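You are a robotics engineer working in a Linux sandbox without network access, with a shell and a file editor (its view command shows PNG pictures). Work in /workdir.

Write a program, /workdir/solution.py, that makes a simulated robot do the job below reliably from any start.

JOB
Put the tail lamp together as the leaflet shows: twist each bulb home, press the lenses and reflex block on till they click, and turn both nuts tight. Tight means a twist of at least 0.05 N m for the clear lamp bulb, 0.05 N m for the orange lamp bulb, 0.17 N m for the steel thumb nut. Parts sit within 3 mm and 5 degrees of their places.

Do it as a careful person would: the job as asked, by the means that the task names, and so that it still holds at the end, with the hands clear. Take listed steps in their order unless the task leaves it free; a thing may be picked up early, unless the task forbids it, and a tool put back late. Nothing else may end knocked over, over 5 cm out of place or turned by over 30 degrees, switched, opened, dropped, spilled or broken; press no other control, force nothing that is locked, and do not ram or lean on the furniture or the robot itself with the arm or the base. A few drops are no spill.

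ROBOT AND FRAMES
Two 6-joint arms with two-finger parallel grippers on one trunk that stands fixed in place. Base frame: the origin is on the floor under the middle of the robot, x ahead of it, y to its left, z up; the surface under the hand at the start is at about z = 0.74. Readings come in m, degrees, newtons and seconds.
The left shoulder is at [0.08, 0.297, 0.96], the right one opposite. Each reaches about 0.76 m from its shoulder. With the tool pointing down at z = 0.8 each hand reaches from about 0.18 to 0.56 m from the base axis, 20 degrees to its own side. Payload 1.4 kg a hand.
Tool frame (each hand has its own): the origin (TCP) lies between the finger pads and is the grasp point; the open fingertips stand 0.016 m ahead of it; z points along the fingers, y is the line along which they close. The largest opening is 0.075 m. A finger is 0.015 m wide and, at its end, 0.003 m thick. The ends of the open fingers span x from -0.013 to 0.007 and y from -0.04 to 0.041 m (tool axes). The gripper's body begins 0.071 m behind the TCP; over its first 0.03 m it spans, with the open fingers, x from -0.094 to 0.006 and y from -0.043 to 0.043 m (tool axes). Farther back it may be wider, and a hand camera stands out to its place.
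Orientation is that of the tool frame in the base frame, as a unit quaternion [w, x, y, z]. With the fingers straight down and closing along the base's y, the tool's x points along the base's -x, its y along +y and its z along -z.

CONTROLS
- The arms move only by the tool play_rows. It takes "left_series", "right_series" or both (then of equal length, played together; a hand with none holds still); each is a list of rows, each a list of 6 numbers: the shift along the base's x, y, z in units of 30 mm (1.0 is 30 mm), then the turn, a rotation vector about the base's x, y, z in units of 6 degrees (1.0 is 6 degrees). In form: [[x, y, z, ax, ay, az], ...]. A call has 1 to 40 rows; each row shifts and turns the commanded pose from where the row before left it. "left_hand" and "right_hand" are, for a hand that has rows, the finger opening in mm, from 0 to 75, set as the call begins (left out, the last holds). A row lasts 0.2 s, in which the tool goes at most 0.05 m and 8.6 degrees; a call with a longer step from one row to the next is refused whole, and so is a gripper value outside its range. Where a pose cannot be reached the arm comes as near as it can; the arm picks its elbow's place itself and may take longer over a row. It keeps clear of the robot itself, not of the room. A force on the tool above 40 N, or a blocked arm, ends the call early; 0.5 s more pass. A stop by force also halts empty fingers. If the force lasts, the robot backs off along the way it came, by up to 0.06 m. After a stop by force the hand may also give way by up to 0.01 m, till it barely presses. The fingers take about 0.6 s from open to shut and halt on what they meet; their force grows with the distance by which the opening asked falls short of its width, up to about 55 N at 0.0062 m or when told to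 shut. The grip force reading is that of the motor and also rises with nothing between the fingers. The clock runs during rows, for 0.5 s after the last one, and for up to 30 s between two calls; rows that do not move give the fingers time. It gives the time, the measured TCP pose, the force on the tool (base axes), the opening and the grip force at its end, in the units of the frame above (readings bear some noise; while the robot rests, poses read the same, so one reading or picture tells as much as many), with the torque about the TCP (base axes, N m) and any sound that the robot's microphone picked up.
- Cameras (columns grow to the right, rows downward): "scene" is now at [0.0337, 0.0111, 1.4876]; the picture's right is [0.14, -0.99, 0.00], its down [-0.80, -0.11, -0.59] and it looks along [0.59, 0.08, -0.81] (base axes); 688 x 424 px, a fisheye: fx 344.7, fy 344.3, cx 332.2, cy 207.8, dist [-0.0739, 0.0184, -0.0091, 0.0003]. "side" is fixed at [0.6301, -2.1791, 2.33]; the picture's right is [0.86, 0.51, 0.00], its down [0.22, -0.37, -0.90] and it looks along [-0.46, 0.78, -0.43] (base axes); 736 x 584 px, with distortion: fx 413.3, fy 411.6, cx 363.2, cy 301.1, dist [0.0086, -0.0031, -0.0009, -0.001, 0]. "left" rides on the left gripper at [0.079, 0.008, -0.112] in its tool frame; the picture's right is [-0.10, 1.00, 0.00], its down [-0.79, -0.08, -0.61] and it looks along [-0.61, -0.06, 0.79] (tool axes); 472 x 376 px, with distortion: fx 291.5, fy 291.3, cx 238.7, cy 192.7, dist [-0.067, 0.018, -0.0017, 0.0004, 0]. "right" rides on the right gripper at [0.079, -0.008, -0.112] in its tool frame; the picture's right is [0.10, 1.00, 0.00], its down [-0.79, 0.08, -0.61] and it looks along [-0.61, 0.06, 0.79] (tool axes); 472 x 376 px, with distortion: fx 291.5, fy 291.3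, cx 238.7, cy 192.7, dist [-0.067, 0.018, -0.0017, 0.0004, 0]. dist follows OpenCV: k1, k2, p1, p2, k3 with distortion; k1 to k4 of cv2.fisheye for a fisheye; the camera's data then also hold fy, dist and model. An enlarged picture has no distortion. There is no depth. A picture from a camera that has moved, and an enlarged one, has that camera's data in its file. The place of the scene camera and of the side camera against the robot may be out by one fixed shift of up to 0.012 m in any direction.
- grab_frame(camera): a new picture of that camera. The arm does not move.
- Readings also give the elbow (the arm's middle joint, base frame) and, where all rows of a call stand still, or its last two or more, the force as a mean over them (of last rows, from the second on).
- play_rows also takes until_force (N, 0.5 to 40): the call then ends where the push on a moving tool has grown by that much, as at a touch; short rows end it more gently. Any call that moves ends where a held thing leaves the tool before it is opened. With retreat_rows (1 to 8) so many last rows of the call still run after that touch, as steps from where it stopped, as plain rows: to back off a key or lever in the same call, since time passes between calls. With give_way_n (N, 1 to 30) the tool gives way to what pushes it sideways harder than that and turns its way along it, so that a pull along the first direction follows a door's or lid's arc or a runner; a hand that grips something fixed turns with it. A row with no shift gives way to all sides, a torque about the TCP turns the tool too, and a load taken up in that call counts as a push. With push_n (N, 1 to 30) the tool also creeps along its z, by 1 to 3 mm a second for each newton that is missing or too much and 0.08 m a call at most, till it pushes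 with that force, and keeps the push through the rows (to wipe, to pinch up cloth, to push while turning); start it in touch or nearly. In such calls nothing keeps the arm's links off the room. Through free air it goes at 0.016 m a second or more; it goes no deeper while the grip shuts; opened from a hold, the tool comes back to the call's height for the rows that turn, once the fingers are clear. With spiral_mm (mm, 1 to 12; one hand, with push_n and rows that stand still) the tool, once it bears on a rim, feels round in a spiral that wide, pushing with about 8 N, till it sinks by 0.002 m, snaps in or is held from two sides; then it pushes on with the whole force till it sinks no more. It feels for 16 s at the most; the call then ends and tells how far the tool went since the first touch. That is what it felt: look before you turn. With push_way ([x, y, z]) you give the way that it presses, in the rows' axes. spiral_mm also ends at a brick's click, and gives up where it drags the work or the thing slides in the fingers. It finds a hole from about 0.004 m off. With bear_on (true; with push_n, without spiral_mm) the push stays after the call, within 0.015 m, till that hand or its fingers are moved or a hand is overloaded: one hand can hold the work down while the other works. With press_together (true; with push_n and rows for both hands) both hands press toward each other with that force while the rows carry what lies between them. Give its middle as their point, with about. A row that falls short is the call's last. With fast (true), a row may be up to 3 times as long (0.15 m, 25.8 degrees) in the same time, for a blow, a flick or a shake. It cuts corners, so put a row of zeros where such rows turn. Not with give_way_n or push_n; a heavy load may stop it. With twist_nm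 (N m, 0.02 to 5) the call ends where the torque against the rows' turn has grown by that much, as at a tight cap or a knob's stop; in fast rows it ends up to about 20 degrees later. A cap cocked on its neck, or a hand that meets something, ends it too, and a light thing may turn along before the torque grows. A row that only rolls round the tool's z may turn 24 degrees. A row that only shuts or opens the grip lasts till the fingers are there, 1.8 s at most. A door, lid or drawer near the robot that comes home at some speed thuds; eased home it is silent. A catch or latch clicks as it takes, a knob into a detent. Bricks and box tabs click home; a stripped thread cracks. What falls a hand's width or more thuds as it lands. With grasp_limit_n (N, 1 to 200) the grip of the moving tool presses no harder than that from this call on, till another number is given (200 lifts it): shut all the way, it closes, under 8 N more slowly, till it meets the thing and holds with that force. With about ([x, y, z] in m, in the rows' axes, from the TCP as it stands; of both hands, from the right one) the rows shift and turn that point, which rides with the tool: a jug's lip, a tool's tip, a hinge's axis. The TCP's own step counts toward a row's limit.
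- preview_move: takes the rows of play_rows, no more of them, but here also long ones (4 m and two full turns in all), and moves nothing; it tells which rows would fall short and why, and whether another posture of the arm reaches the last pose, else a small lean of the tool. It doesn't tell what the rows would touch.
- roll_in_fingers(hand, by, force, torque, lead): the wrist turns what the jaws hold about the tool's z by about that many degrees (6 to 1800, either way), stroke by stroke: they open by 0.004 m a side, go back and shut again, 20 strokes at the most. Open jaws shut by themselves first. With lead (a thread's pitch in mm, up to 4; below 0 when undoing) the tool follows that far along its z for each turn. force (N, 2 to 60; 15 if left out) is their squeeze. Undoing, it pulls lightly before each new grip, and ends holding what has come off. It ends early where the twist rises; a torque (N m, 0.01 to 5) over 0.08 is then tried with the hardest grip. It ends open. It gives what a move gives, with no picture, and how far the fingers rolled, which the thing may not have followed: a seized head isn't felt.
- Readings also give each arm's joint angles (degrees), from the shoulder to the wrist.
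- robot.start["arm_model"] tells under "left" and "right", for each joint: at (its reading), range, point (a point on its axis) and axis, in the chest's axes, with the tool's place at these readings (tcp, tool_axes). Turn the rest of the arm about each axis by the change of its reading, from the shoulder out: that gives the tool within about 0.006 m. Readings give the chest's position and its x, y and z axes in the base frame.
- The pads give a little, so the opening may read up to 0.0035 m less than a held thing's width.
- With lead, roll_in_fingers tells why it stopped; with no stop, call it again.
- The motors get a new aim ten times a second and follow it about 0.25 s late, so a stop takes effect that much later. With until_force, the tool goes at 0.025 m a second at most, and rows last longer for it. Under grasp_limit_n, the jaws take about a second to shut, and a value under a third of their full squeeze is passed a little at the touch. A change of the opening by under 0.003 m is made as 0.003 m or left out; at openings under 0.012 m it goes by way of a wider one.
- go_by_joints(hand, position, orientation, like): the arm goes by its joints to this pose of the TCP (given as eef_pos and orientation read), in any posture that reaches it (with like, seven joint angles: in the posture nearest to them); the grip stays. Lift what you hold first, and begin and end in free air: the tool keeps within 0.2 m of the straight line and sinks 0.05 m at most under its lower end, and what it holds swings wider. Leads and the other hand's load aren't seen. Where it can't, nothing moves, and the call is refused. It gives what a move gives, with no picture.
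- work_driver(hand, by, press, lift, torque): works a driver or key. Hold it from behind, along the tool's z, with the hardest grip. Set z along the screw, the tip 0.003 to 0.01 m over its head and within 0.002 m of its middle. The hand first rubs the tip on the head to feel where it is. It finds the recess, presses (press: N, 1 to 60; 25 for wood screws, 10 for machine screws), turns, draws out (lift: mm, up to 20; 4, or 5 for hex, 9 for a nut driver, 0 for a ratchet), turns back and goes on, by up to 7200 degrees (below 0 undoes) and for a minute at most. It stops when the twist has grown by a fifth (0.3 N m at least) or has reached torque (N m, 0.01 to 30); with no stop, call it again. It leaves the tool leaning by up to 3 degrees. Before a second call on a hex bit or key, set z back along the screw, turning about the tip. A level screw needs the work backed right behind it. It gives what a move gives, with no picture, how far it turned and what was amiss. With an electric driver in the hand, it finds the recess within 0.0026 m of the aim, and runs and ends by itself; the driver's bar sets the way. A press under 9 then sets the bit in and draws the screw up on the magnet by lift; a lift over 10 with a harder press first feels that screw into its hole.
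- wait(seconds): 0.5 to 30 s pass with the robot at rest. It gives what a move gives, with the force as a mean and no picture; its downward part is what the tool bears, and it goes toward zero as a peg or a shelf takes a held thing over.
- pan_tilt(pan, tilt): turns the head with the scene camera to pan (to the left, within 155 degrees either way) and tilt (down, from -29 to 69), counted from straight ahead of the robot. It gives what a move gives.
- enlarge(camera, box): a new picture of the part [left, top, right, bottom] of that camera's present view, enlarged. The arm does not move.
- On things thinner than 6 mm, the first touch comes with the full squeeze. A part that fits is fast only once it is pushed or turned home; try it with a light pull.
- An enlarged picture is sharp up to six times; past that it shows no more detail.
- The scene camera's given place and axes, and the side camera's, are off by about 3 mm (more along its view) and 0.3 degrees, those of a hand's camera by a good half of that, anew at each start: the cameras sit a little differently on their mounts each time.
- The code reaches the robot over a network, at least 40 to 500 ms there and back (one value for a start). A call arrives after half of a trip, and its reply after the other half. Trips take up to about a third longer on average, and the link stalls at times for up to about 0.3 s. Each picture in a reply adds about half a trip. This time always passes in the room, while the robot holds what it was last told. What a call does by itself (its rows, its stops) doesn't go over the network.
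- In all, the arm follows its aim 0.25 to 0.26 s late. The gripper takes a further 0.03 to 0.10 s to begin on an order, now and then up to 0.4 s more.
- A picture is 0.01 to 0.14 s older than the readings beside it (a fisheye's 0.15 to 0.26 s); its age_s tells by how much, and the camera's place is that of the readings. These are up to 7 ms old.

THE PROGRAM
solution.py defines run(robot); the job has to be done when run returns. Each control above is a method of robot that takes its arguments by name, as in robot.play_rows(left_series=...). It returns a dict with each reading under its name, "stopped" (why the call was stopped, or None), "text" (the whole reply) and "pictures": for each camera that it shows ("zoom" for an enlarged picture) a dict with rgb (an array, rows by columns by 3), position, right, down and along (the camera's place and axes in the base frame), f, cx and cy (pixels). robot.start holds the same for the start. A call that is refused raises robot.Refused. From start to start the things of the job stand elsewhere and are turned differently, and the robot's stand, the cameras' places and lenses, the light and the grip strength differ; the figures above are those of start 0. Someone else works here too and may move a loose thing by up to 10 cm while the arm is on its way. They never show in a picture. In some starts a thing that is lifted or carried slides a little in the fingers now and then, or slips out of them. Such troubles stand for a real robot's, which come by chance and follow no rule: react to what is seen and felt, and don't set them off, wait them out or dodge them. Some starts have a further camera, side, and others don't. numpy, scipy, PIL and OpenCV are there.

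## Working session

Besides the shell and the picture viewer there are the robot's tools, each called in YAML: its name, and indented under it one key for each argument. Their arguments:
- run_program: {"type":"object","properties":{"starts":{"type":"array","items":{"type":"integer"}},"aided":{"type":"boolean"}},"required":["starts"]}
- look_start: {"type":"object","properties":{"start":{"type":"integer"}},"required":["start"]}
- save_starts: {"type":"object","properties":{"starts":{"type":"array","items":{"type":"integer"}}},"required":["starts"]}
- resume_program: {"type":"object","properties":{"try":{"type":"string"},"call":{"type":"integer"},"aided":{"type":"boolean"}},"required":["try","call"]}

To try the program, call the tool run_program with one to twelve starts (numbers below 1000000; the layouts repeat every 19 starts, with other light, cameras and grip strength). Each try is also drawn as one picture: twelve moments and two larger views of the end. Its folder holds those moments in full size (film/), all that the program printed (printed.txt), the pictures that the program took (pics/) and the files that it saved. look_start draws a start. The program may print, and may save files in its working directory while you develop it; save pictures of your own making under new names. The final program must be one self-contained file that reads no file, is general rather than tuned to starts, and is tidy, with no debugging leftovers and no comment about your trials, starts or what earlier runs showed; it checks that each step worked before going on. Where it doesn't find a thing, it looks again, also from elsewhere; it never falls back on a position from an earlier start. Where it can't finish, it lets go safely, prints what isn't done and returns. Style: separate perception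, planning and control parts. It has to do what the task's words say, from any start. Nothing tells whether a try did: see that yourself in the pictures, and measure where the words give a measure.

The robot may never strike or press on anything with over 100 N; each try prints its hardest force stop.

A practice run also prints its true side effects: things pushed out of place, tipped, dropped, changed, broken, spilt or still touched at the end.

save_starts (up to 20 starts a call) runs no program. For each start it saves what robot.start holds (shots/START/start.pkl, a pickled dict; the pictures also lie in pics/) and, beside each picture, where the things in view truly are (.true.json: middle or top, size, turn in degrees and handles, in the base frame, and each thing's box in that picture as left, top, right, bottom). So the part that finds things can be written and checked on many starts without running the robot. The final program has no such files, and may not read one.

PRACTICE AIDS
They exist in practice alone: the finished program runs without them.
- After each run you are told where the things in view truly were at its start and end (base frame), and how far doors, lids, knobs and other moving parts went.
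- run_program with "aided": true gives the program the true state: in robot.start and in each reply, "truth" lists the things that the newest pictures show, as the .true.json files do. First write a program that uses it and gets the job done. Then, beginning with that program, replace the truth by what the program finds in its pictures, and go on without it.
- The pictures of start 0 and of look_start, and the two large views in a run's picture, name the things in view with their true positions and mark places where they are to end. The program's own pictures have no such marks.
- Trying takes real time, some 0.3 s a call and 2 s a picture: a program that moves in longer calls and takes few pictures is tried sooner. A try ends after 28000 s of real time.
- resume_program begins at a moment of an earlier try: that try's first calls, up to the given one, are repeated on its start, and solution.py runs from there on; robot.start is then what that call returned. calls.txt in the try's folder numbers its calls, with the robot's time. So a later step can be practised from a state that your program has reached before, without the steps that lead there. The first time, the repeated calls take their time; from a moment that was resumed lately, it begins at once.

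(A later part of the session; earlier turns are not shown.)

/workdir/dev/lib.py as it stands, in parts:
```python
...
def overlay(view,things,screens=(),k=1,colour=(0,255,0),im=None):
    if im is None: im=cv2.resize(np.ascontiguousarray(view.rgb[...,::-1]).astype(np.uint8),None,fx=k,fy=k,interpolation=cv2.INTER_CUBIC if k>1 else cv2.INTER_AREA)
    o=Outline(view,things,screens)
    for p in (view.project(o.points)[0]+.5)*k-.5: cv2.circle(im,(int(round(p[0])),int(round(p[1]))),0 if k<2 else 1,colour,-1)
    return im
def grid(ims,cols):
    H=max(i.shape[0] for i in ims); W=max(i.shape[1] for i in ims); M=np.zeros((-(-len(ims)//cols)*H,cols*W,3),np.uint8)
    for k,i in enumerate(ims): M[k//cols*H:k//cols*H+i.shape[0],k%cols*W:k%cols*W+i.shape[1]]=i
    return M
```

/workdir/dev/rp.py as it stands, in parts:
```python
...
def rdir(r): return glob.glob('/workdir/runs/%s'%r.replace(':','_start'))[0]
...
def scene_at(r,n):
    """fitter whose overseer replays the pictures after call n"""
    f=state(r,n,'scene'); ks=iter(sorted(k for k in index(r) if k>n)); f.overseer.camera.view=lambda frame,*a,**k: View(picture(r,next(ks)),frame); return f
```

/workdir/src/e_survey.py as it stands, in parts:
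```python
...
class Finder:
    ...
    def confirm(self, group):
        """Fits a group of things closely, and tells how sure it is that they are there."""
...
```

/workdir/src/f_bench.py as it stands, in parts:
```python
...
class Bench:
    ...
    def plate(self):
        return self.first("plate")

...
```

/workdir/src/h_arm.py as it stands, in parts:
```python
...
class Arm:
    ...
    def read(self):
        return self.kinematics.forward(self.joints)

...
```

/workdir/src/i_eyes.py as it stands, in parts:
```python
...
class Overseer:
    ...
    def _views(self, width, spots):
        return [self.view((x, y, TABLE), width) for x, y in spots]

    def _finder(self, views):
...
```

run_program:
  starts: [900003,900024,900045,900066,900086,900101,900118,900127,900150,900163,900192,900211]
  aided: true

```text
start 900003: the program ran to its end; ended at 1968 s after 1116 calls; force stops 0; side effects: none; picture: runs/065_start900003/film.png
truly, at the start (base frame, m): lamp back plate middle [0.445, -0.255, 0.758], turned -89.0 degrees; lamp reflector middle [0.456, 0.119, 0.751], turned -81.0 degrees; lamp reflector middle [0.272, 0.04, 0.751], turned 76.0 degrees; lamp reflector middle [0.475, 0.013, 0.751], turned 90.0 degrees; lamp reflector middle [0.562, 0.049, 0.751], turned 171.0 degrees; lamp rim middle [0.558, -0.281, 0.746], turned -86.0 degrees; clear lamp bulb middle [0.383, -0.023, 0.751], turned -99.0 degrees; orange lamp bulb middle [0.342, -0.393, 0.751], turned -170.0 degrees; clear lamp bulb middle [0.544, -0.056, 0.751], turned -14.0 degrees; clear lamp bulb middle [0.291, -0.142, 0.751], turned -161.0 degrees; red lens middle [0.346, -0.465, 0.769], turned 5.0 degrees; orange lens middle [0.677, -0.422, 0.769],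 turned 105.0 degrees; clear lens middle [0.366, -0.613, 0.769], turned 38.0 degrees; red lens middle [0.266, -0.359, 0.769], turned 6.0 degrees; red reflex block middle [0.526, -0.579, 0.753], turned -31.0 degrees; steel thumb nut middle [0.353, 0.169, 0.748], turned -12.0 degrees
truly, at the end (base frame, m): lamp back plate middle [0.427, -0.252, 0.758], turned -98.0 degrees; lamp reflector middle [0.416, -0.331, 0.769], turned -179.0 degrees; lamp reflector middle [0.424, -0.268, 0.769], turned 8.0 degrees; lamp reflector middle [0.434, -0.204, 0.769], turned 71.0 degrees; lamp reflector middle [0.443, -0.141, 0.769], turned 142.0 degrees; lamp rim middle [0.427, -0.252, 0.758], turned -98.0 degrees; clear lamp bulb middle [0.425, -0.268, 0.782], turned 155.0 degrees; clear lamp bulb middle [0.443, -0.141, 0.782], turned 44.0 degrees; clear lamp bulb middle [0.415, -0.331, 0.782], turned 158.0 degrees; red lens middle [0.443, -0.141, 0.781], turned 81.0 degrees; orange lens middle [0.434, -0.205, 0.781], turned 171.0 degrees; clear lens middle [0.425, -0.268, 0.781], turned 172.0 degrees; red lens middle [0.415, -0.331, 0.781], turned -98.0 degrees; red reflex block middle [0.409, -0.378, 0.765], turned 81.0 degrees; steel thumb nut middle [0.452, -0.086, 0.772], turned -72.0 degrees; steel thumb nut middle [0.403, -0.418, 0.772], turned 156.0 degrees

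start 900024: the program ran to its end; ended at 1809 s after 1262 calls; force stops 0; side effects: none; picture: runs/065_start900024/film.png
truly, at the start (base frame, m): lamp back plate middle [0.475, -0.249, 0.758], turned -95.0 degrees; lamp reflector middle [0.332, -0.087, 0.751], turned 95.0 degrees; lamp reflector middle [0.502, 0.115, 0.751], turned 164.0 degrees; lamp reflector middle [0.657, 0.173, 0.751], turned 51.0 degrees; lamp reflector middle [0.545, 0.221, 0.751], turned -128.0 degrees; lamp rim middle [0.602, -0.264, 0.746], turned -86.0 degrees; clear lamp bulb middle [0.328, 0.051, 0.751], turned -164.0 degrees; orange lamp bulb middle [0.325, -0.247, 0.751], turned 114.0 degrees; clear lamp bulb middle [0.691, 0.058, 0.751], turned 117.0 degrees; clear lamp bulb middle [0.435, 0.01, 0.751], turned 119.0 degrees; red lens middle [0.565, -0.545, 0.769], turned 139.0 degrees; orange lens middle [0.342, -0.344, 0.769], turned 177.0 degrees; clear lens middle [0.379, -0.635, 0.769], turned -170.0 degrees; red lens middle [0.352, -0.506, 0.769], turned 40.0 degrees; red reflex block middle [0.456, -0.556, 0.753], turned -123.0 degrees; steel thumb nut middle [0.378, 0.117, 0.748], turned -75.0 degrees
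truly, at the end (base frame, m): lamp back plate middle [0.468, -0.245, 0.758], turned -96.0 degrees; lamp reflector middle [0.459, -0.324, 0.769], turned 58.0 degrees; lamp reflector middle [0.473, -0.197, 0.769], turned 126.0 degrees; lamp reflector middle [0.466, -0.261, 0.769], turned 44.0 degrees; lamp reflector middle [0.48, -0.134, 0.769], turned 177.0 degrees; lamp rim middle [0.468, -0.244, 0.758], turned -96.0 degrees; red lens middle [0.459, -0.324, 0.781], turned -97.0 degrees; orange lens middle [0.473, -0.197, 0.781], turned -97.0 degrees; clear lens middle [0.466, -0.26, 0.781], turned -7.0 degrees; red lens middle [0.48, -0.133, 0.781], turned 173.0 degrees; red reflex block middle [0.453, -0.371, 0.765], turned -97.0 degrees; steel thumb nut middle [0.449, -0.411, 0.772], turned -161.0 degrees; steel thumb nut middle [0.487, -0.078, 0.772], turned 132.0 degrees
Mishap: the reflector does not show where it should be.

start 900045: the program ran to its end; ended at 1735 s after 1114 calls; force stops 0; side effects: none; picture: runs/065_start900045/film.png
truly, at the start (base frame, m): lamp back plate middle [0.448, -0.239, 0.758], turned -94.0 degrees; lamp reflector middle [0.365, 0.068, 0.751], turned -1.0 degrees; lamp reflector middle [0.294, 0.182, 0.751], turned -74.0 degrees; lamp reflector middle [0.493, 0.145, 0.751], turned 9.0 degrees; lamp reflector middle [0.49, 0.05, 0.751], turned 146.0 degrees; lamp rim middle [0.561, -0.312, 0.746], turned -88.0 degrees; clear lamp bulb middle [0.361, -0.329, 0.751], turned 47.0 degrees; orange lamp bulb middle [0.302, -0.076, 0.751], turned 139.0 degrees; clear lamp bulb middle [0.272, -0.149, 0.751], turned 79.0 degrees; clear lamp bulb middle [0.363, 0.134, 0.751], turned 173.0 degrees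; red lens middle [0.35, -0.651, 0.769], turned -91.0 degrees; orange lens middle [0.273, -0.354, 0.769], turned 125.0 degrees; clear lens middle [0.436, -0.532, 0.769], turned -63.0 degrees; red lens middle [0.574, -0.561, 0.769], turned -165.0 degrees; red reflex block middle [0.289, -0.246, 0.753], turned -32.0 degrees; steel thumb nut middle [0.579, -0.046, 0.748], turned 34.0 degrees
truly, at the end (base frame, m): lamp back plate middle [0.444, -0.239, 0.758], turned -97.0 degrees; lamp reflector middle [0.435, -0.318, 0.769], turned -58.0 degrees; lamp reflector middle [0.45, -0.191, 0.769], turned -121.0 degrees; lamp reflector middle [0.443, -0.255, 0.769], turned 2.0 degrees; lamp reflector middle [0.458, -0.128, 0.769], turned 137.0 degrees; lamp rim middle [0.444, -0.24, 0.758], turned -97.0 degrees; clear lamp bulb middle [0.442, -0.255, 0.782], turned 99.0 degrees; orange lamp bulb middle [0.45, -0.192, 0.782], turned 42.0 degrees; clear lamp bulb middle [0.435, -0.319, 0.782], turned -158.0 degrees; clear lamp bulb middle [0.458, -0.128, 0.782], turned 38.0 degrees; red lens middle [0.458, -0.128, 0.781], turned 83.0 degrees; orange lens middle [0.45, -0.192, 0.781], turned -97.0 degrees; clear lens middle [0.442, -0.255, 0.781], turned 83.0 degrees; red lens middle [0.435, -0.319, 0.781], turned -97.0 degrees; red reflex block middle [0.429, -0.365, 0.765], turned -97.0 degrees; steel thumb nut middle [0.424, -0.406, 0.772], turned -23.0 degrees

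start 900066: the program ran to its end; ended at 1408 s after 963 calls; force stops 0; side effects: none; picture: runs/065_start900066/film.png
truly, at the start (base frame, m): lamp back plate middle [0.538, -0.031, 0.758], turned -92.0 degrees; lamp reflector middle [0.421, 0.346, 0.751], turned -172.0 degrees; lamp reflector middle [0.447, 0.233, 0.751], turned 65.0 degrees; lamp reflector middle [0.581, 0.364, 0.751], turned 15.0 degrees; lamp reflector middle [0.604, 0.213, 0.751], turned -96.0 degrees; lamp rim middle [0.656, -0.049, 0.746], turned -88.0 degrees; clear lamp bulb middle [0.427, -0.207, 0.751], turned -164.0 degrees; orange lamp bulb middle [0.498, -0.296, 0.751], turned -100.0 degrees; clear lamp bulb middle [0.366, 0.053, 0.751], turned 8.0 degrees; clear lamp bulb middle [0.437, 0.165, 0.751], turned 134.0 degrees; red lens middle [0.687, -0.4, 0.769], turned -60.0 degrees; orange lens middle [0.402, -0.313, 0.769], turned 131.0 degrees; clear lens middle [0.467, -0.458, 0.769], turned -83.0 degrees; red lens middle [0.59, -0.28, 0.769], turned -2.0 degrees; red reflex block middle [0.381, -0.119, 0.753], turned -166.0 degrees; steel thumb nut middle [0.378, 0.184, 0.748], turned 159.0 degrees
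truly, at the end (base frame, m): lamp back plate middle [0.527, 0.029, 0.758], turned -94.0 degrees; lamp reflector middle [0.535, 0.141, 0.769], turned 156.0 degrees; lamp reflector middle [0.53, 0.077, 0.769], turned 29.0 degrees; lamp reflector middle [0.526, 0.013, 0.769], turned -39.0 degrees; lamp reflector middle [0.521, -0.051, 0.769], turned -140.0 degrees; lamp rim middle [0.656, -0.049, 0.746], turned -88.0 degrees; clear lamp bulb middle [0.526, 0.013, 0.782], turned 144.0 degrees; orange lamp bulb middle [0.53, 0.077, 0.782], turned 61.0 degrees; clear lamp bulb middle [0.535, 0.141, 0.782], turned 22.0 degrees; clear lamp bulb middle [0.521, -0.051, 0.782], turned -177.0 degrees; red lens middle [0.687, -0.4, 0.769], turned -60.0 degrees; orange lens middle [0.375, -0.403, 0.769], turned 133.0 degrees; clear lens middle [0.521, -0.051, 0.781], turned 85.0 degrees; red lens middle [0.59, -0.28, 0.769], turned -2.0 degrees; red reflex block middle [0.381, -0.119, 0.753], turned -166.0 degrees; steel thumb nut middle [0.378, 0.184, 0.748], turned 159.0 degrees
Mishap: a lens nearby may have been moved.
Mishap: something is in the right hand's way.
Mishap: the BACK lens does not click.
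Mishap: the BACK lens does not click.
Mishap: something is in the right hand's way.
Mishap: the BACK lens does not click.
Mishap: the BACK lens does not click.
Mishap: the BACK lens does not click.
Mishap: the BACK lens does not click.
Mishap: the BACK lens does not click.
Mishap: the BACK lens does not click.
Mishap: the BACK lens does not click.
Mishap: the BACK lens does not click.

start 900086: the program ran to its end; ended at 1654 s after 1058 calls; force stops 0; side effects: none; picture: runs/065_start900086/film.png
truly, at the start (base frame, m): lamp back plate middle [0.464, -0.063, 0.758], turned -87.0 degrees; lamp reflector middle [0.33, 0.133, 0.751], turned -11.0 degrees; lamp reflector middle [0.334, 0.271, 0.751], turned 128.0 degrees; lamp reflector middle [0.486, 0.407, 0.751], turned 43.0 degrees; lamp reflector middle [0.684, 0.329, 0.751], turned 26.0 degrees; lamp rim middle [0.578, -0.037, 0.746], turned -93.0 degrees; clear lamp bulb middle [0.379, 0.184, 0.751], turned -123.0 degrees; orange lamp bulb middle [0.316, 0.064, 0.751], turned -175.0 degrees; clear lamp bulb middle [0.485, 0.216, 0.751], turned -106.0 degrees; clear lamp bulb middle [0.617, 0.262, 0.751], turned 50.0 degrees; red lens middle [0.582, -0.301, 0.769], turned -17.0 degrees; orange lens middle [0.402, -0.338, 0.769], turned 26.0 degrees; clear lens middle [0.513, -0.505, 0.769], turned -179.0 degrees; red lens middle [0.579, -0.407, 0.769], turned -64.0 degrees; red reflex block middle [0.358, -0.192, 0.753], turned 65.0 degrees; steel thumb nut middle [0.628, 0.191, 0.748], turned 153.0 degrees
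truly, at the end (base frame, m): lamp back plate middle [0.452, -0.06, 0.758], turned -89.0 degrees; lamp reflector middle [0.45, 0.052, 0.769], turned -20.0 degrees; lamp reflector middle [0.451, -0.012, 0.769], turned 98.0 degrees; lamp reflector middle [0.452, -0.076, 0.769], turned -17.0 degrees; lamp rim middle [0.452, -0.06, 0.758], turned -89.0 degrees; clear lamp bulb middle [0.452, -0.076, 0.782], turned 90.0 degrees; orange lamp bulb middle [0.452, -0.012, 0.782], turned 97.0 degrees; clear lamp bulb middle [0.453, -0.14, 0.782], turned 107.0 degrees; clear lamp bulb middle [0.451, 0.052, 0.782], turned 9.0 degrees; red lens middle [0.451, 0.052, 0.781], turned 91.0 degrees; orange lens middle [0.452, -0.012, 0.781], turned 91.0 degrees; clear lens middle [0.452, -0.076, 0.781], turned -89.0 degrees; red lens middle [0.453, -0.14, 0.781], turned 0.0 degrees; red reflex block middle [0.454, -0.187, 0.765], turned 90.0 degrees; steel thumb nut middle [0.455, -0.228, 0.772], turned 62.0 degrees; steel thumb nut middle [0.45, 0.108, 0.772], turned -131.0 degrees

start 900101: the program ran to its end; ended at 1882 s after 1219 calls; force stops 0; side effects: none; picture: runs/065_start900101/film.png
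truly, at the start (base frame, m): lamp back plate middle [0.535, -0.1, 0.758], turned -90.0 degrees; lamp reflector middle [0.572, 0.282, 0.751], turned -117.0 degrees; lamp reflector middle [0.653, 0.154, 0.751], turned -167.0 degrees; lamp reflector middle [0.48, 0.165, 0.751], turned 12.0 degrees; lamp reflector middle [0.41, 0.326, 0.751], turned -94.0 degrees; lamp rim middle [0.646, -0.106, 0.746], turned -88.0 degrees; clear lamp bulb middle [0.472, 0.253, 0.751], turned 122.0 degrees; orange lamp bulb middle [0.58, -0.375, 0.751], turned -91.0 degrees; clear lamp bulb middle [0.407, -0.182, 0.751], turned -97.0 degrees; clear lamp bulb middle [0.472, -0.037, 0.751], turned -42.0 degrees; red lens middle [0.489, -0.433, 0.769], turned -174.0 degrees; orange lens middle [0.434, -0.314, 0.769], turned 52.0 degrees; clear lens middle [0.388, -0.412, 0.769], turned -140.0 degrees; red lens middle [0.458, -0.582, 0.769], turned -4.0 degrees; red reflex block middle [0.685, -0.375, 0.753], turned 146.0 degrees; steel thumb nut middle [0.65, 0.254, 0.748], turned 130.0 degrees
truly, at the end (base frame, m): lamp back plate middle [0.533, -0.099, 0.758], turned -92.0 degrees; lamp reflector middle [0.533, -0.115, 0.769], turned -169.0 degrees; lamp reflector middle [0.532, -0.179, 0.769], turned 162.0 degrees; lamp reflector middle [0.537, 0.013, 0.769], turned -1.0 degrees; lamp reflector middle [0.535, -0.051, 0.769], turned -137.0 degrees; lamp rim middle [0.534, -0.099, 0.758], turned -92.0 degrees; clear lamp bulb middle [0.537, 0.013, 0.782], turned 77.0 degrees; orange lamp bulb middle [0.535, -0.051, 0.782], turned 148.0 degrees; clear lamp bulb middle [0.533, -0.115, 0.782], turned 32.0 degrees; red lens middle [0.531, -0.178, 0.781], turned -92.0 degrees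; orange lens middle [0.535, -0.051, 0.781], turned 178.0 degrees; clear lens middle [0.533, -0.115, 0.781], turned -2.0 degrees; red lens middle [0.537, 0.013, 0.781], turned 178.0 degrees; red reflex block middle [0.529, -0.225, 0.765], turned -92.0 degrees; steel thumb nut middle [0.539, 0.069, 0.772], turned 24.0 degrees; steel thumb nut middle [0.528, -0.266, 0.772], turned 104.0 degrees
Mishap: the lens slipped out of the fingers.

start 900118: the program ran to its end; ended at 2107 s after 1219 calls; force stops 0; side effects: none; picture: runs/065_start900118/film.png
truly, at the start (base frame, m): lamp back plate middle [0.55, -0.005, 0.758], turned -91.0 degrees; lamp reflector middle [0.381, 0.228, 0.751], turned 30.0 degrees; lamp reflector middle [0.371, 0.139, 0.751], turned 147.0 degrees; lamp reflector middle [0.474, 0.335, 0.751], turned -138.0 degrees; lamp reflector middle [0.7, 0.269, 0.751], turned 46.0 degrees; lamp rim middle [0.659, -0.01, 0.746], turned -88.0 degrees; clear lamp bulb middle [0.389, -0.179, 0.751], turned -168.0 degrees; orange lamp bulb middle [0.441, -0.068, 0.751], turned -67.0 degrees; clear lamp bulb middle [0.395, 0.309, 0.751], turned 127.0 degrees; clear lamp bulb middle [0.361, 0.398, 0.751], turned -163.0 degrees; red lens middle [0.573, -0.432, 0.769], turned -85.0 degrees; orange lens middle [0.418, -0.365, 0.769], turned -120.0 degrees; clear lens middle [0.623, -0.336, 0.769], turned -139.0 degrees; red lens middle [0.515, -0.279, 0.769], turned -93.0 degrees; red reflex block middle [0.528, -0.349, 0.753], turned -83.0 degrees; steel thumb nut middle [0.517, 0.222, 0.748], turned -53.0 degrees
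truly, at the end (base frame, m): lamp back plate middle [0.545, 0.0, 0.758], turned -94.0 degrees; lamp reflector middle [0.544, -0.017, 0.769], turned 5.0 degrees; lamp reflector middle [0.554, 0.111, 0.769], turned 153.0 degrees; lamp reflector middle [0.549, 0.047, 0.769], turned 178.0 degrees; lamp reflector middle [0.539, -0.08, 0.769], turned 4.0 degrees; lamp rim middle [0.546, -0.001, 0.758], turned -94.0 degrees; clear lamp bulb middle [0.539, -0.08, 0.782], turned -146.0 degrees; orange lamp bulb middle [0.549, 0.048, 0.782], turned 45.0 degrees; clear lamp bulb middle [0.554, 0.112, 0.782], turned 25.0 degrees; clear lamp bulb middle [0.544, -0.016, 0.782], turned 52.0 degrees; red lens middle [0.554, 0.112, 0.781], turned -5.0 degrees; orange lens middle [0.549, 0.048, 0.781], turned -5.0 degrees; clear lens middle [0.544, -0.016, 0.781], turned -95.0 degrees; red lens middle [0.539, -0.08, 0.781], turned -5.0 degrees; red reflex block middle [0.535, -0.127, 0.765], turned 85.0 degrees; steel thumb nut middle [0.532, -0.168, 0.772], turned -139.0 degrees

start 900127: the program ran to its end; ended at 2022 s after 1158 calls; force stops 0; side effects: none; picture: runs/065_start900127/film.png
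truly, at the start (base frame, m): lamp back plate middle [0.545, -0.119, 0.758], turned -89.0 degrees; lamp reflector middle [0.657, 0.176, 0.751], turned 0.0 degrees; lamp reflector middle [0.389, 0.147, 0.751], turned 49.0 degrees; lamp reflector middle [0.58, 0.21, 0.751], turned 64.0 degrees; lamp reflector middle [0.44, 0.242, 0.751], turned 97.0 degrees; lamp rim middle [0.643, -0.134, 0.746], turned -90.0 degrees; clear lamp bulb middle [0.358, -0.284, 0.751], turned -131.0 degrees; orange lamp bulb middle [0.469, -0.085, 0.751], turned 128.0 degrees; clear lamp bulb middle [0.353, -0.066, 0.751], turned -142.0 degrees; clear lamp bulb middle [0.371, -0.15, 0.751], turned -65.0 degrees; red lens middle [0.504, -0.399, 0.769], turned -27.0 degrees; orange lens middle [0.445, -0.227, 0.769], turned -151.0 degrees; clear lens middle [0.41, -0.424, 0.769], turned 116.0 degrees; red lens middle [0.602, -0.416, 0.769], turned -174.0 degrees; red reflex block middle [0.438, -0.319, 0.753], turned 60.0 degrees; steel thumb nut middle [0.572, 0.322, 0.748], turned -30.0 degrees
truly, at the end (base frame, m): lamp back plate middle [0.536, -0.115, 0.758], turned -92.0 degrees; lamp reflector middle [0.535, -0.131, 0.769], turned -50.0 degrees; lamp reflector middle [0.533, -0.195, 0.769], turned 7.0 degrees; lamp reflector middle [0.54, -0.003, 0.769], turned 74.0 degrees; lamp rim middle [0.536, -0.116, 0.758], turned -92.0 degrees; red lens middle [0.533, -0.195, 0.781], turned 88.0 degrees; orange lens middle [0.538, -0.067, 0.781], turned -92.0 degrees; clear lens middle [0.535, -0.131, 0.781], turned -92.0 degrees; red lens middle [0.54, -0.003, 0.781], turned -92.0 degrees; red reflex block middle [0.531, -0.242, 0.765], turned 88.0 degrees; steel thumb nut middle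 [0.542, 0.053, 0.772], turned -132.0 degrees; steel thumb nut middle [0.53, -0.283, 0.772], turned 99.0 degrees

start 900150: the program ran to its end; ended at 2186 s after 1288 calls; force stops 0; side effects: none; picture: runs/065_start900150/film.png
truly, at the start (base frame, m): lamp back plate middle [0.535, -0.05, 0.758], turned -90.0 degrees; lamp reflector middle [0.374, 0.003, 0.751], turned -5.0 degrees; lamp reflector middle [0.468, 0.242, 0.751], turned 72.0 degrees; lamp reflector middle [0.333, 0.129, 0.751], turned 46.0 degrees; lamp reflector middle [0.413, 0.32, 0.751], turned 18.0 degrees; lamp rim middle [0.649, -0.001, 0.746], turned 89.0 degrees; clear lamp bulb middle [0.346, -0.179, 0.751], turned -22.0 degrees; orange lamp bulb middle [0.448, -0.132, 0.751], turned -94.0 degrees; clear lamp bulb middle [0.383, -0.149, 0.751], turned -144.0 degrees; clear lamp bulb middle [0.407, 0.141, 0.751], turned -151.0 degrees; red lens middle [0.412, -0.325, 0.769], turned 17.0 degrees; orange lens middle [0.677, -0.322, 0.769], turned -1.0 degrees; clear lens middle [0.503, -0.285, 0.769], turned 100.0 degrees; red lens middle [0.616, -0.45, 0.769], turned 11.0 degrees; red reflex block middle [0.441, -0.209, 0.753], turned -99.0 degrees; steel thumb nut middle [0.385, 0.389, 0.748], turned -72.0 degrees
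truly, at the end (base frame, m): lamp back plate middle [0.527, -0.044, 0.758], turned -95.0 degrees; lamp reflector middle [0.52, -0.124, 0.769], turned -27.0 degrees; lamp reflector middle [0.536, 0.068, 0.769], turned 47.0 degrees; lamp reflector middle [0.526, -0.06, 0.769], turned 22.0 degrees; lamp reflector middle [0.531, 0.004, 0.769], turned -25.0 degrees; lamp rim middle [0.527, -0.044, 0.758], turned -95.0 degrees; clear lamp bulb middle [0.536, 0.068, 0.782], turned 17.0 degrees; orange lamp bulb middle [0.531, 0.004, 0.782], turned 34.0 degrees; clear lamp bulb middle [0.52, -0.124, 0.782], turned 112.0 degrees; clear lamp bulb middle [0.525, -0.06, 0.782], turned 52.0 degrees; red lens middle [0.52, -0.124, 0.781], turned 85.0 degrees; orange lens middle [0.531, 0.004, 0.781], turned 85.0 degrees; clear lens middle [0.525, -0.06, 0.781], turned 175.0 degrees; red lens middle [0.536, 0.068, 0.781], turned -95.0 degrees; red reflex block middle [0.516, -0.17, 0.765], turned -95.0 degrees; steel thumb nut middle [0.541, 0.123, 0.772], turned -7.0 degrees
Mishap: the right hand has no free way.
Mishap: the right hand has no free way.
Mishap: the right hand has no free way.

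start 900163: the program ran to its end; ended at 1789 s after 1195 calls; force stops 0; side effects: none; picture: runs/065_start900163/film.png
truly, at the start (base frame, m): lamp back plate middle [0.54, 0.065, 0.758], turned -90.0 degrees; lamp reflector middle [0.374, 0.387, 0.751], turned -94.0 degrees; lamp reflector middle [0.382, 0.281, 0.751], turned 2.0 degrees; lamp reflector middle [0.58, 0.351, 0.751], turned 130.0 degrees; lamp reflector middle [0.343, 0.119, 0.751], turned -39.0 degrees; lamp rim middle [0.659, 0.056, 0.746], turned -82.0 degrees; clear lamp bulb middle [0.438, -0.174, 0.751], turned -147.0 degrees; orange lamp bulb middle [0.38, 0.033, 0.751], turned -90.0 degrees; clear lamp bulb middle [0.69, 0.289, 0.751], turned 56.0 degrees; clear lamp bulb middle [0.452, 0.425, 0.751], turned 146.0 degrees; red lens middle [0.418, -0.258, 0.769], turned 64.0 degrees; orange lens middle [0.538, -0.288, 0.769], turned 67.0 degrees; clear lens middle [0.522, -0.169, 0.769], turned 79.0 degrees; red lens middle [0.648, -0.198, 0.769], turned -168.0 degrees; red reflex block middle [0.389, -0.07, 0.753], turned -144.0 degrees; steel thumb nut middle [0.512, 0.292, 0.748], turned -28.0 degrees
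truly, at the end (base frame, m): lamp back plate middle [0.533, 0.069, 0.758], turned -94.0 degrees; lamp reflector middle [0.531, 0.053, 0.769], turned -158.0 degrees; lamp reflector middle [0.541, 0.181, 0.769], turned -12.0 degrees; lamp reflector middle [0.527, -0.011, 0.769], turned 66.0 degrees; lamp reflector middle [0.536, 0.117, 0.769], turned -54.0 degrees; lamp rim middle [0.533, 0.069, 0.758], turned -94.0 degrees; clear lamp bulb middle [0.541, 0.181, 0.782], turned -1.0 degrees; orange lamp bulb middle [0.536, 0.117, 0.782], turned 3.0 degrees; clear lamp bulb middle [0.527, -0.01, 0.782], turned 171.0 degrees; clear lamp bulb middle [0.532, 0.053, 0.782], turned 48.0 degrees; red lens middle [0.527, -0.01, 0.781], turned 176.0 degrees; orange lens middle [0.536, 0.117, 0.781], turned 86.0 degrees; clear lens middle [0.532, 0.053, 0.781], turned 86.0 degrees; red lens middle [0.541, 0.181, 0.781], turned 176.0 degrees; red reflex block middle [0.524, -0.057, 0.765], turned -94.0 degrees; steel thumb nut middle [0.545, 0.237, 0.772], turned -55.0 degrees

start 900192: the program ran to its end; ended at 2433 s after 1588 calls; force stops 0; side effects: none; picture: runs/065_start900192/film.png
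truly, at the start (base frame, m): lamp back plate middle [0.58, -0.018, 0.758], turned -46.0 degrees; lamp reflector middle [0.351, 0.162, 0.751], turned 50.0 degrees; lamp reflector middle [0.186, 0.153, 0.751], turned 133.0 degrees; lamp reflector middle [0.295, 0.253, 0.751], turned -20.0 degrees; lamp reflector middle [0.351, -0.04, 0.751], turned 31.0 degrees; lamp rim middle [0.618, 0.085, 0.746], turned -46.0 degrees; clear lamp bulb middle [0.561, -0.29, 0.75], turned -75.0 degrees; orange lamp bulb middle [0.291, 0.086, 0.751], turned -146.0 degrees; clear lamp bulb middle [0.413, -0.074, 0.751], turned 127.0 degrees; clear lamp bulb middle [0.305, 0.018, 0.751], turned 163.0 degrees; red lens middle [0.791, -0.149, 0.769], turned 13.0 degrees; orange lens middle [0.63, -0.239, 0.769], turned 152.0 degrees; clear lens middle [0.538, -0.185, 0.769], turned 152.0 degrees; red lens middle [0.743, -0.278, 0.769], turned -120.0 degrees; red reflex block middle [0.72, -0.383, 0.753], turned 46.0 degrees; steel thumb nut middle [0.434, 0.263, 0.748], turned -34.0 degrees
truly, at the end (base frame, m): lamp back plate middle [0.424, 0.138, 0.758], turned -52.0 degrees; lamp reflector middle [0.393, 0.177, 0.769], turned 56.0 degrees; lamp reflector middle [0.473, 0.076, 0.769], turned -8.0 degrees; lamp reflector middle [0.355, 0.226, 0.769], turned -33.0 degrees; lamp reflector middle [0.433, 0.125, 0.769], turned 53.0 degrees; lamp rim middle [0.424, 0.138, 0.758], turned -52.0 degrees; orange lamp bulb middle [0.394, 0.176, 0.782], turned 154.0 degrees; clear lamp bulb middle [0.473, 0.076, 0.782], turned -131.0 degrees; clear lamp bulb middle [0.434, 0.126, 0.782], turned 166.0 degrees; red lens middle [0.473, 0.076, 0.781], turned 38.0 degrees; orange lens middle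 [0.394, 0.176, 0.781], turned -142.0 degrees; clear lens middle [0.434, 0.126, 0.781], turned -142.0 degrees; red lens middle [0.355, 0.227, 0.781], turned -52.0 degrees; red reflex block middle [0.502, 0.039, 0.765], turned 128.0 degrees; steel thumb nut middle [0.32, 0.271, 0.772], turned 36.0 degrees; steel thumb nut middle [0.528, 0.006, 0.772], turned -64.0 degrees
Mishap: the lens may have been moved.
Mishap: the lens is out of the right hand's reach.

start 900211: the program ran to its end; ended at 2535 s after 1558 calls; force stops 0; side effects: none; picture: runs/065_start900211/film.png
truly, at the start (base frame, m): lamp back plate middle [0.58, -0.018, 0.758], turned -46.0 degrees; lamp reflector middle [0.351, 0.162, 0.751], turned 50.0 degrees; lamp reflector middle [0.186, 0.153, 0.751], turned 133.0 degrees; lamp reflector middle [0.295, 0.253, 0.751], turned -20.0 degrees; lamp reflector middle [0.351, -0.04, 0.751], turned 31.0 degrees; lamp rim middle [0.618, 0.085, 0.746], turned -46.0 degrees; clear lamp bulb middle [0.561, -0.29, 0.75], turned -75.0 degrees; orange lamp bulb middle [0.291, 0.086, 0.751], turned -146.0 degrees; clear lamp bulb middle [0.413, -0.074, 0.751], turned 127.0 degrees; clear lamp bulb middle [0.305, 0.018, 0.751], turned 163.0 degrees; red lens middle [0.791, -0.149, 0.769], turned 13.0 degrees; orange lens middle [0.63, -0.239, 0.769], turned 152.0 degrees; clear lens middle [0.538, -0.185, 0.769], turned 152.0 degrees; red lens middle [0.743, -0.278, 0.769], turned -120.0 degrees; red reflex block middle [0.72, -0.383, 0.753], turned 46.0 degrees; steel thumb nut middle [0.434, 0.263, 0.748], turned -34.0 degrees
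truly, at the end (base frame, m): lamp back plate middle [0.412, 0.143, 0.758], turned -56.0 degrees; lamp reflector middle [0.384, 0.183, 0.769], turned 44.0 degrees; lamp reflector middle [0.349, 0.236, 0.769], turned -41.0 degrees; lamp reflector middle [0.42, 0.13, 0.769], turned 49.0 degrees; lamp rim middle [0.412, 0.143, 0.758], turned -56.0 degrees; orange lamp bulb middle [0.385, 0.183, 0.782], turned 150.0 degrees; clear lamp bulb middle [0.456, 0.077, 0.782], turned -136.0 degrees; clear lamp bulb middle [0.421, 0.13, 0.782], turned 162.0 degrees; red lens middle [0.456, 0.077, 0.781], turned 34.0 degrees; orange lens middle [0.385, 0.183, 0.781], turned -147.0 degrees; clear lens middle [0.421, 0.13, 0.781], turned -146.0 degrees; red lens middle [0.349, 0.236, 0.781], turned -56.0 degrees; red reflex block middle [0.483, 0.038, 0.765], turned 124.0 degrees; steel thumb nut middle [0.318, 0.283, 0.772], turned 32.0 degrees; steel thumb nut middle [0.505, 0.004, 0.772], turned -66.0 degrees
Mishap: the lens may have been moved.
Mishap: the fingers do not get to the lens.
Mishap: something is in the left hand's way.
```

```bash
cd /workdir && W=150 dev/lg 065:900066 0 1000 'PICK|MISHAP|INSERT|TWIST|FORGET|END' | head -42; W=170 dev/lg 065:900066 0 1000 'locate . plate x[2-9]' | head -12; W=150 dev/lg 065:900150 0 2000 'MISHAP|FORGET'
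```

```text
31 PICK left grey reflector [422.8 352.4 751.3] lean 20 > 20 STOP reflector cost 5.2 q [7.4 29. 122.4 8.5 0.5 -1.3]
42 INSERT left STOP reflector
65 PICK left grey reflector [449.3 239.8 751.3] lean 25 > 25 TURN reflector cost 5.5 q [-10.5 30.3 121.7 3.5 0.7 -1.8]
74 INSERT left TURN reflector
97 PICK left grey reflector [583.8 371.2 751.3] lean 35 > 35 BACK reflector cost 5.9 q [6.5 47.2 94.7 3.7 1.8 -2.6]
106 INSERT left BACK reflector
131 PICK left grey reflector [606.1 219.8 751.3] lean 40 > 40 TAIL reflector cost 6.6 q [-9.6 49.9 92.5 -1.7 -0.1 -0.3]
144 INSERT left TAIL reflector
168 PICK right orange bulb [498.1 -289.2 751.3] lean 30 > -50 TURN bulb cost 9.5 q [6.9 40.9 103.8 17.9 -24.5 52.9]
177 INSERT right TURN bulb
195 TWIST left TURN bulb lean 35 20..-84
215 PICK left clear bulb [366.7 59.3 751.3] lean 40 > -40 STOP bulb cost 6.6 q [-47.1 27.9 135.9 -18.2 20. -27.]
225 INSERT left STOP bulb
243 TWIST left STOP bulb lean 20 24..-76
263 PICK left clear bulb [438.6 171.2 751.3] lean 0 > 0 [400. 163.6] cost 9.8 q [-15.8 50.1 85.6 45.1 -0.3 -37.6]
288 PICK right clear bulb [396.1 140.2 751.3] lean 40 > -40 TAIL bulb cost 6.7 q [45.7 54.2 84. 10.3 26.2 -34.7]
297 INSERT right TAIL bulb
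322 TWIST right TAIL bulb lean 20 76..-32
343 PICK right clear bulb [428.5 -200.2 751.3] lean 0 > 0 [411.8 -479.6] cost 10.5 q [8.5 47.6 91.2 42.2 0.2 40.]
345 MISHAP a lens nearby may have been moved
358 FORGET orange lens [402.6 -307.1 768.9]
360 PICK right clear bulb [428.3 -200.8 751.3] lean 20 > 20 [388.2 -199.6] cost 10.9 q [14.6 36.6 111.2 19.6 -14.5 46.7]
379 PICK right clear bulb [400.1 -220.1 751.3] lean -35 > 45 BACK bulb cost 7.2 q [-7.3 61.5 80.4 62.7 26.5 45.6]
392 INSERT right BACK bulb
412 TWIST right BACK bulb lean 30 80..-24
433 PICK right clear lens [467.2 -452.8 768.9] lean 25 > 25 BACK lens cost 5.5 q [-23.9 37.9 102.8 18.6 12.5 -29.]
444 INSERT right BACK lens
445 MISHAP something is in the right hand's way
466 PICK right clear lens [449.8 -175.5 768.9] lean 25 > 25 BACK lens cost 6.1 q [11.7 39.1 99.4 37.1 24.7 -77.1]
475 INSERT right BACK lens
521 MISHAP the BACK lens does not click
536 MISHAP the BACK lens does not click
540 PICK right clear lens [521.8 -44.5 782.] lean 25 > 25 BACK lens cost 6.6 q [24.6 59.7 58.3 50.1 22.2 -58.3]
553 INSERT right BACK lens
587 MISHAP something is in the right hand's way
601 PICK right clear lens [399.5 -220.5 768.9] lean -20 > -20 BACK lens cost 7.0 q [-4.1 40.5 105.4 42.1 18.8 69.4]
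610 INSERT right BACK lens
646 MISHAP the BACK lens does not click
663 MISHAP the BACK lens does not click
667 PICK right clear lens [522.1 -44.6 782.] lean -20 > -20 BACK lens cost 8.6 q [17.8 56.6 71.2 45.4 18.8 113.6]
680 INSERT right BACK lens
722 MISHAP the BACK lens does not click
482 locate r plate x2 sup 0.88/0.65 n187 [0.1 -0. 0.2] [-0.1 -0.1 -0.1] slide [0.2 0.3 0. -0.] 
484 locate r plate x5 sup 0.88/0.62 n181 [-0.2 -0.3 -0.2] [0. 0.1 0.1] slide [0.2 -0.2 0. -0.4] 
488 locate r plate x5 sup 0.88/0.66 n188 [0.2 0.4 0.6] [-0. -0.1 0.] slide [0.3 2.2 0. -0.] 
490 locate r plate x2 sup 0.88/0.65 n204 [-0.2 -1.1 0.3] [0. -0. -0.1] slide [0.1 1. 0. 0.] 
493 locate r plate x5 sup 0.87/0.63 n236 [0.2 -0.4 0.] [-0.1 0.1 -0.] slide [-0. 0.1 0. -0.] 
495 locate r plate x3 sup 0.86/0.65 n265 [-0.1 0.9 -0.1] [-0. 0.1 0.] slide [0.1 -0.6 0. -0.1] 
497 locate r plate x5 sup 0.83/0.59 n280 [0.2 0.2 0.2] [0. -0.1 0.] slide [0. -0.1 0. -0.] 
499 locate r plate x5 sup 0.83/0.61 n320 [-0.4 0.3 0.2] [0. 0. 0.1] slide [0.1 1.1 0. -0.] 
503 locate r plate x5 sup 0.81/0.61 n367 [0.2 -0.5 -0.3] [-0.1 -0. -0.1] slide [0. -0.5 0. 0.1] 
546 locate r plate x5 sup 0.77/0.61 n520 [0.1 -1.4 -0.1] [0.2 -0.1 0.] slide [-0.1 0.4 0. -0.] 
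548 locate r plate x5 sup 0.77/0.62 n519 [-0.3 0. -0.2] [0.1 -0. 0.] slide [0.1 0.5 0. -0.] 
550 locate r plate x5 sup 0.79/0.64 n513 [0.2 -0.1 -0.1] [-0. -0. -0.1] slide [-0. 0.2 0. 0.] 
688 MISHAP the right hand has no free way
717 MISHAP the right hand has no free way
746 MISHAP the right hand has no free way
759 FORGET grey rim [563.8 220.3 745.8]
1129 FORGET grey nut [745. 260.2 748.]
```

```bash
cd /workdir && W=170 dev/lg 065:900066 425 482 | grep -v close_in; sed -n 430,446p runs/065_start900066/calls.txt | tr '\n' ';'; cat > dev/t.py <<'EOF'
exec(open('/workdir/dev/rp.py').read())
r='065:900066'; ims=[]
ns=sorted(int(os.path.basename(p)[:4]) for p in glob.glob(rdir(r)+'/st/*_scene.pkl')); print([n for n in ns if n>400])
for n in [n for n in ns if 420<n<540]:
    f=scene_at(r,n); o=f.overseer; fi=o._finder(o._views(*o.COARSE))
    print(n,fi.confirm(f.bench.lamp),f.bench.plate.position*1e3)
    ims.append(overlay(fi.chart,f.bench.things)[200:750,400:1300])
cv2.imwrite('view/a.png',grid(ims[:2],2))
EOF
python dev/t.py
```

```text
425 !! stopped in row 12 (right hand): the torque grew by the amount asked; t []
427 stroke (True, 77) lag 2.0 op 23.7 [0.24, -0.1, 0.43]
429 CHECK_SEATED right BACK bulb
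430 locate r bulb x1 sup 0.88/0.82 n75 [0.1 0.2 -1.1] [-0.3 0.1 0.] slide [-0.5 0.1 0.6 0.] T[16. -0.2 42.] tilt 0 est[15.9 -0.5 42.5] 
433 take_stock calls 2 missing [] head [30.7 0.9 1475.7] real 837 cpu 106
433 PICK right clear lens [467.2 -452.8 768.9] lean 25 > 25 BACK lens cost 5.5 q [-23.9 37.9 102.8 18.6 12.5 -29.]
435 locate r lens x1 sup 0.94/0.96 n143 [-1.1 0.8 -0.] [0.2 0.2 0.] slide [0. 0. 0. -0.8] 
437 locate r lens x1 sup 0.94/0.96 n154 [-0.1 0.5 0.1] [0. -0. 0.] slide [-0.1 -0.1 0. -0.1] 
439 locate r lens x1 sup 0.94/0.94 n156 [0.1 0.5 -0.3] [-0.1 0.1 -0.] slide [-0. -0.1 0. -0.] 
441 locate r lens x1 sup 0.88/0.81 n166 [0.2 -0.4 0.1] [-0.1 -0. -0.] slide [0.2 0.3 0. -0.] 
444 inspect lens x1 sup 0.89 [-0.1 0.3 0.] [-0.1 -1. 0.2] op 57.3 T[431. -45.5 50.] tilt 1 est[432.1 -39.8 50.7] 
444 INSERT right BACK lens
445 MISHAP something is in the right hand's way
446 PUT_DOWN right
464 take_stock calls 10 missing [] head [30.7 0.9 1475.7] real 888 cpu 111
466 take_stock calls 2 missing [] head [30.7 0.9 1475.7] real 891 cpu 111
466 PICK right clear lens [449.8 -175.5 768.9] lean 25 > 25 BACK lens cost 6.1 q [11.7 39.1 99.4 37.1 24.7 -77.1]
468 locate r lens x5 sup 0.74/0.85 n136 [-0.5 -1.3 0.9] [0. -0.1 -0.3] slide [0.1 -0.3 0. 0.7] 
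470 locate r lens x5 sup 0.72/0.91 n150 [0.5 -0.2 0.6] [-0. -0.1 0.] slide [-0. -1.6 0. 0.3] 
472 locate r lens x5 sup 0.71/0.92 n160 [-0.4 0.8 -0.8] [0. 0.1 0.] slide [-0.3 2.1 0. 0.1] 
475 inspect lens x1 sup 0.84 [0.4 0.1 -0.3] [0. -0. 0.1] op 57.3 T[216.9 -62. 51.] tilt 0 est[154.1 -61.6 51.8] 
475 INSERT right BACK lens
477 locate r plate x1 sup 0.96/0.92 n215 [-0.1 0.2 0.2] [0.1 -0.2 -0.1] slide [0.5 -0.7 0. -0.1] 
478 inspect lens x2 sup 0.86 [2. 0.1 5.5] [-0.2 -2.6 0.2] op 57.3 T[79.3 -1.5 107.] tilt 3 est[15.1 -1.4 106.2] 
480 locate r plate x1 sup 0.92/0.79 n206 [0.1 -0. 0.2] [0. -0. 0.1] slide [-0.1 -0. 0. -0.] 
480 _PASS_MOUTH right
482 locate r plate x2 sup 0.88/0.65 n187 [0.1 -0. 0.2] [-0.1 -0.1 -0.1] slide [0.2 0.3 0. -0.] 
430 677.6 s enlarge;431 685.7 s play_rows;432 685.7 s enlarge;433 685.9 s enlarge;434 694.2 s play_rows;435 694.3 s enlarge;436 696.0 s play_rows;437 696.1 s enlarge;438 697.2 s play_rows;439 697.2 s enlarge;440 699.1 s play_rows;441 699.2 s enlarge;442 700.7 s play_rows;443 701.9 s play_rows;444 702.0 s enlarge;445 708.3 s play_rows;446 709.1 s go_by_joints;[431, 454, 464, 523, 538, 597, 599, 648, 665, 724, 739, 792, 807, 860, 875]
431 0.7992893244289048 [533.4 -22.7 740. ]
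454 0.39264819977089077 [533.  -22.4 740. ]
464 0.6563822078149728 [523.  -28.5 740. ]
523 0.6121662163653583 [523.  -28.4 740. ]
538 0.6018502597448153 [523.  -28.5 740. ]
```

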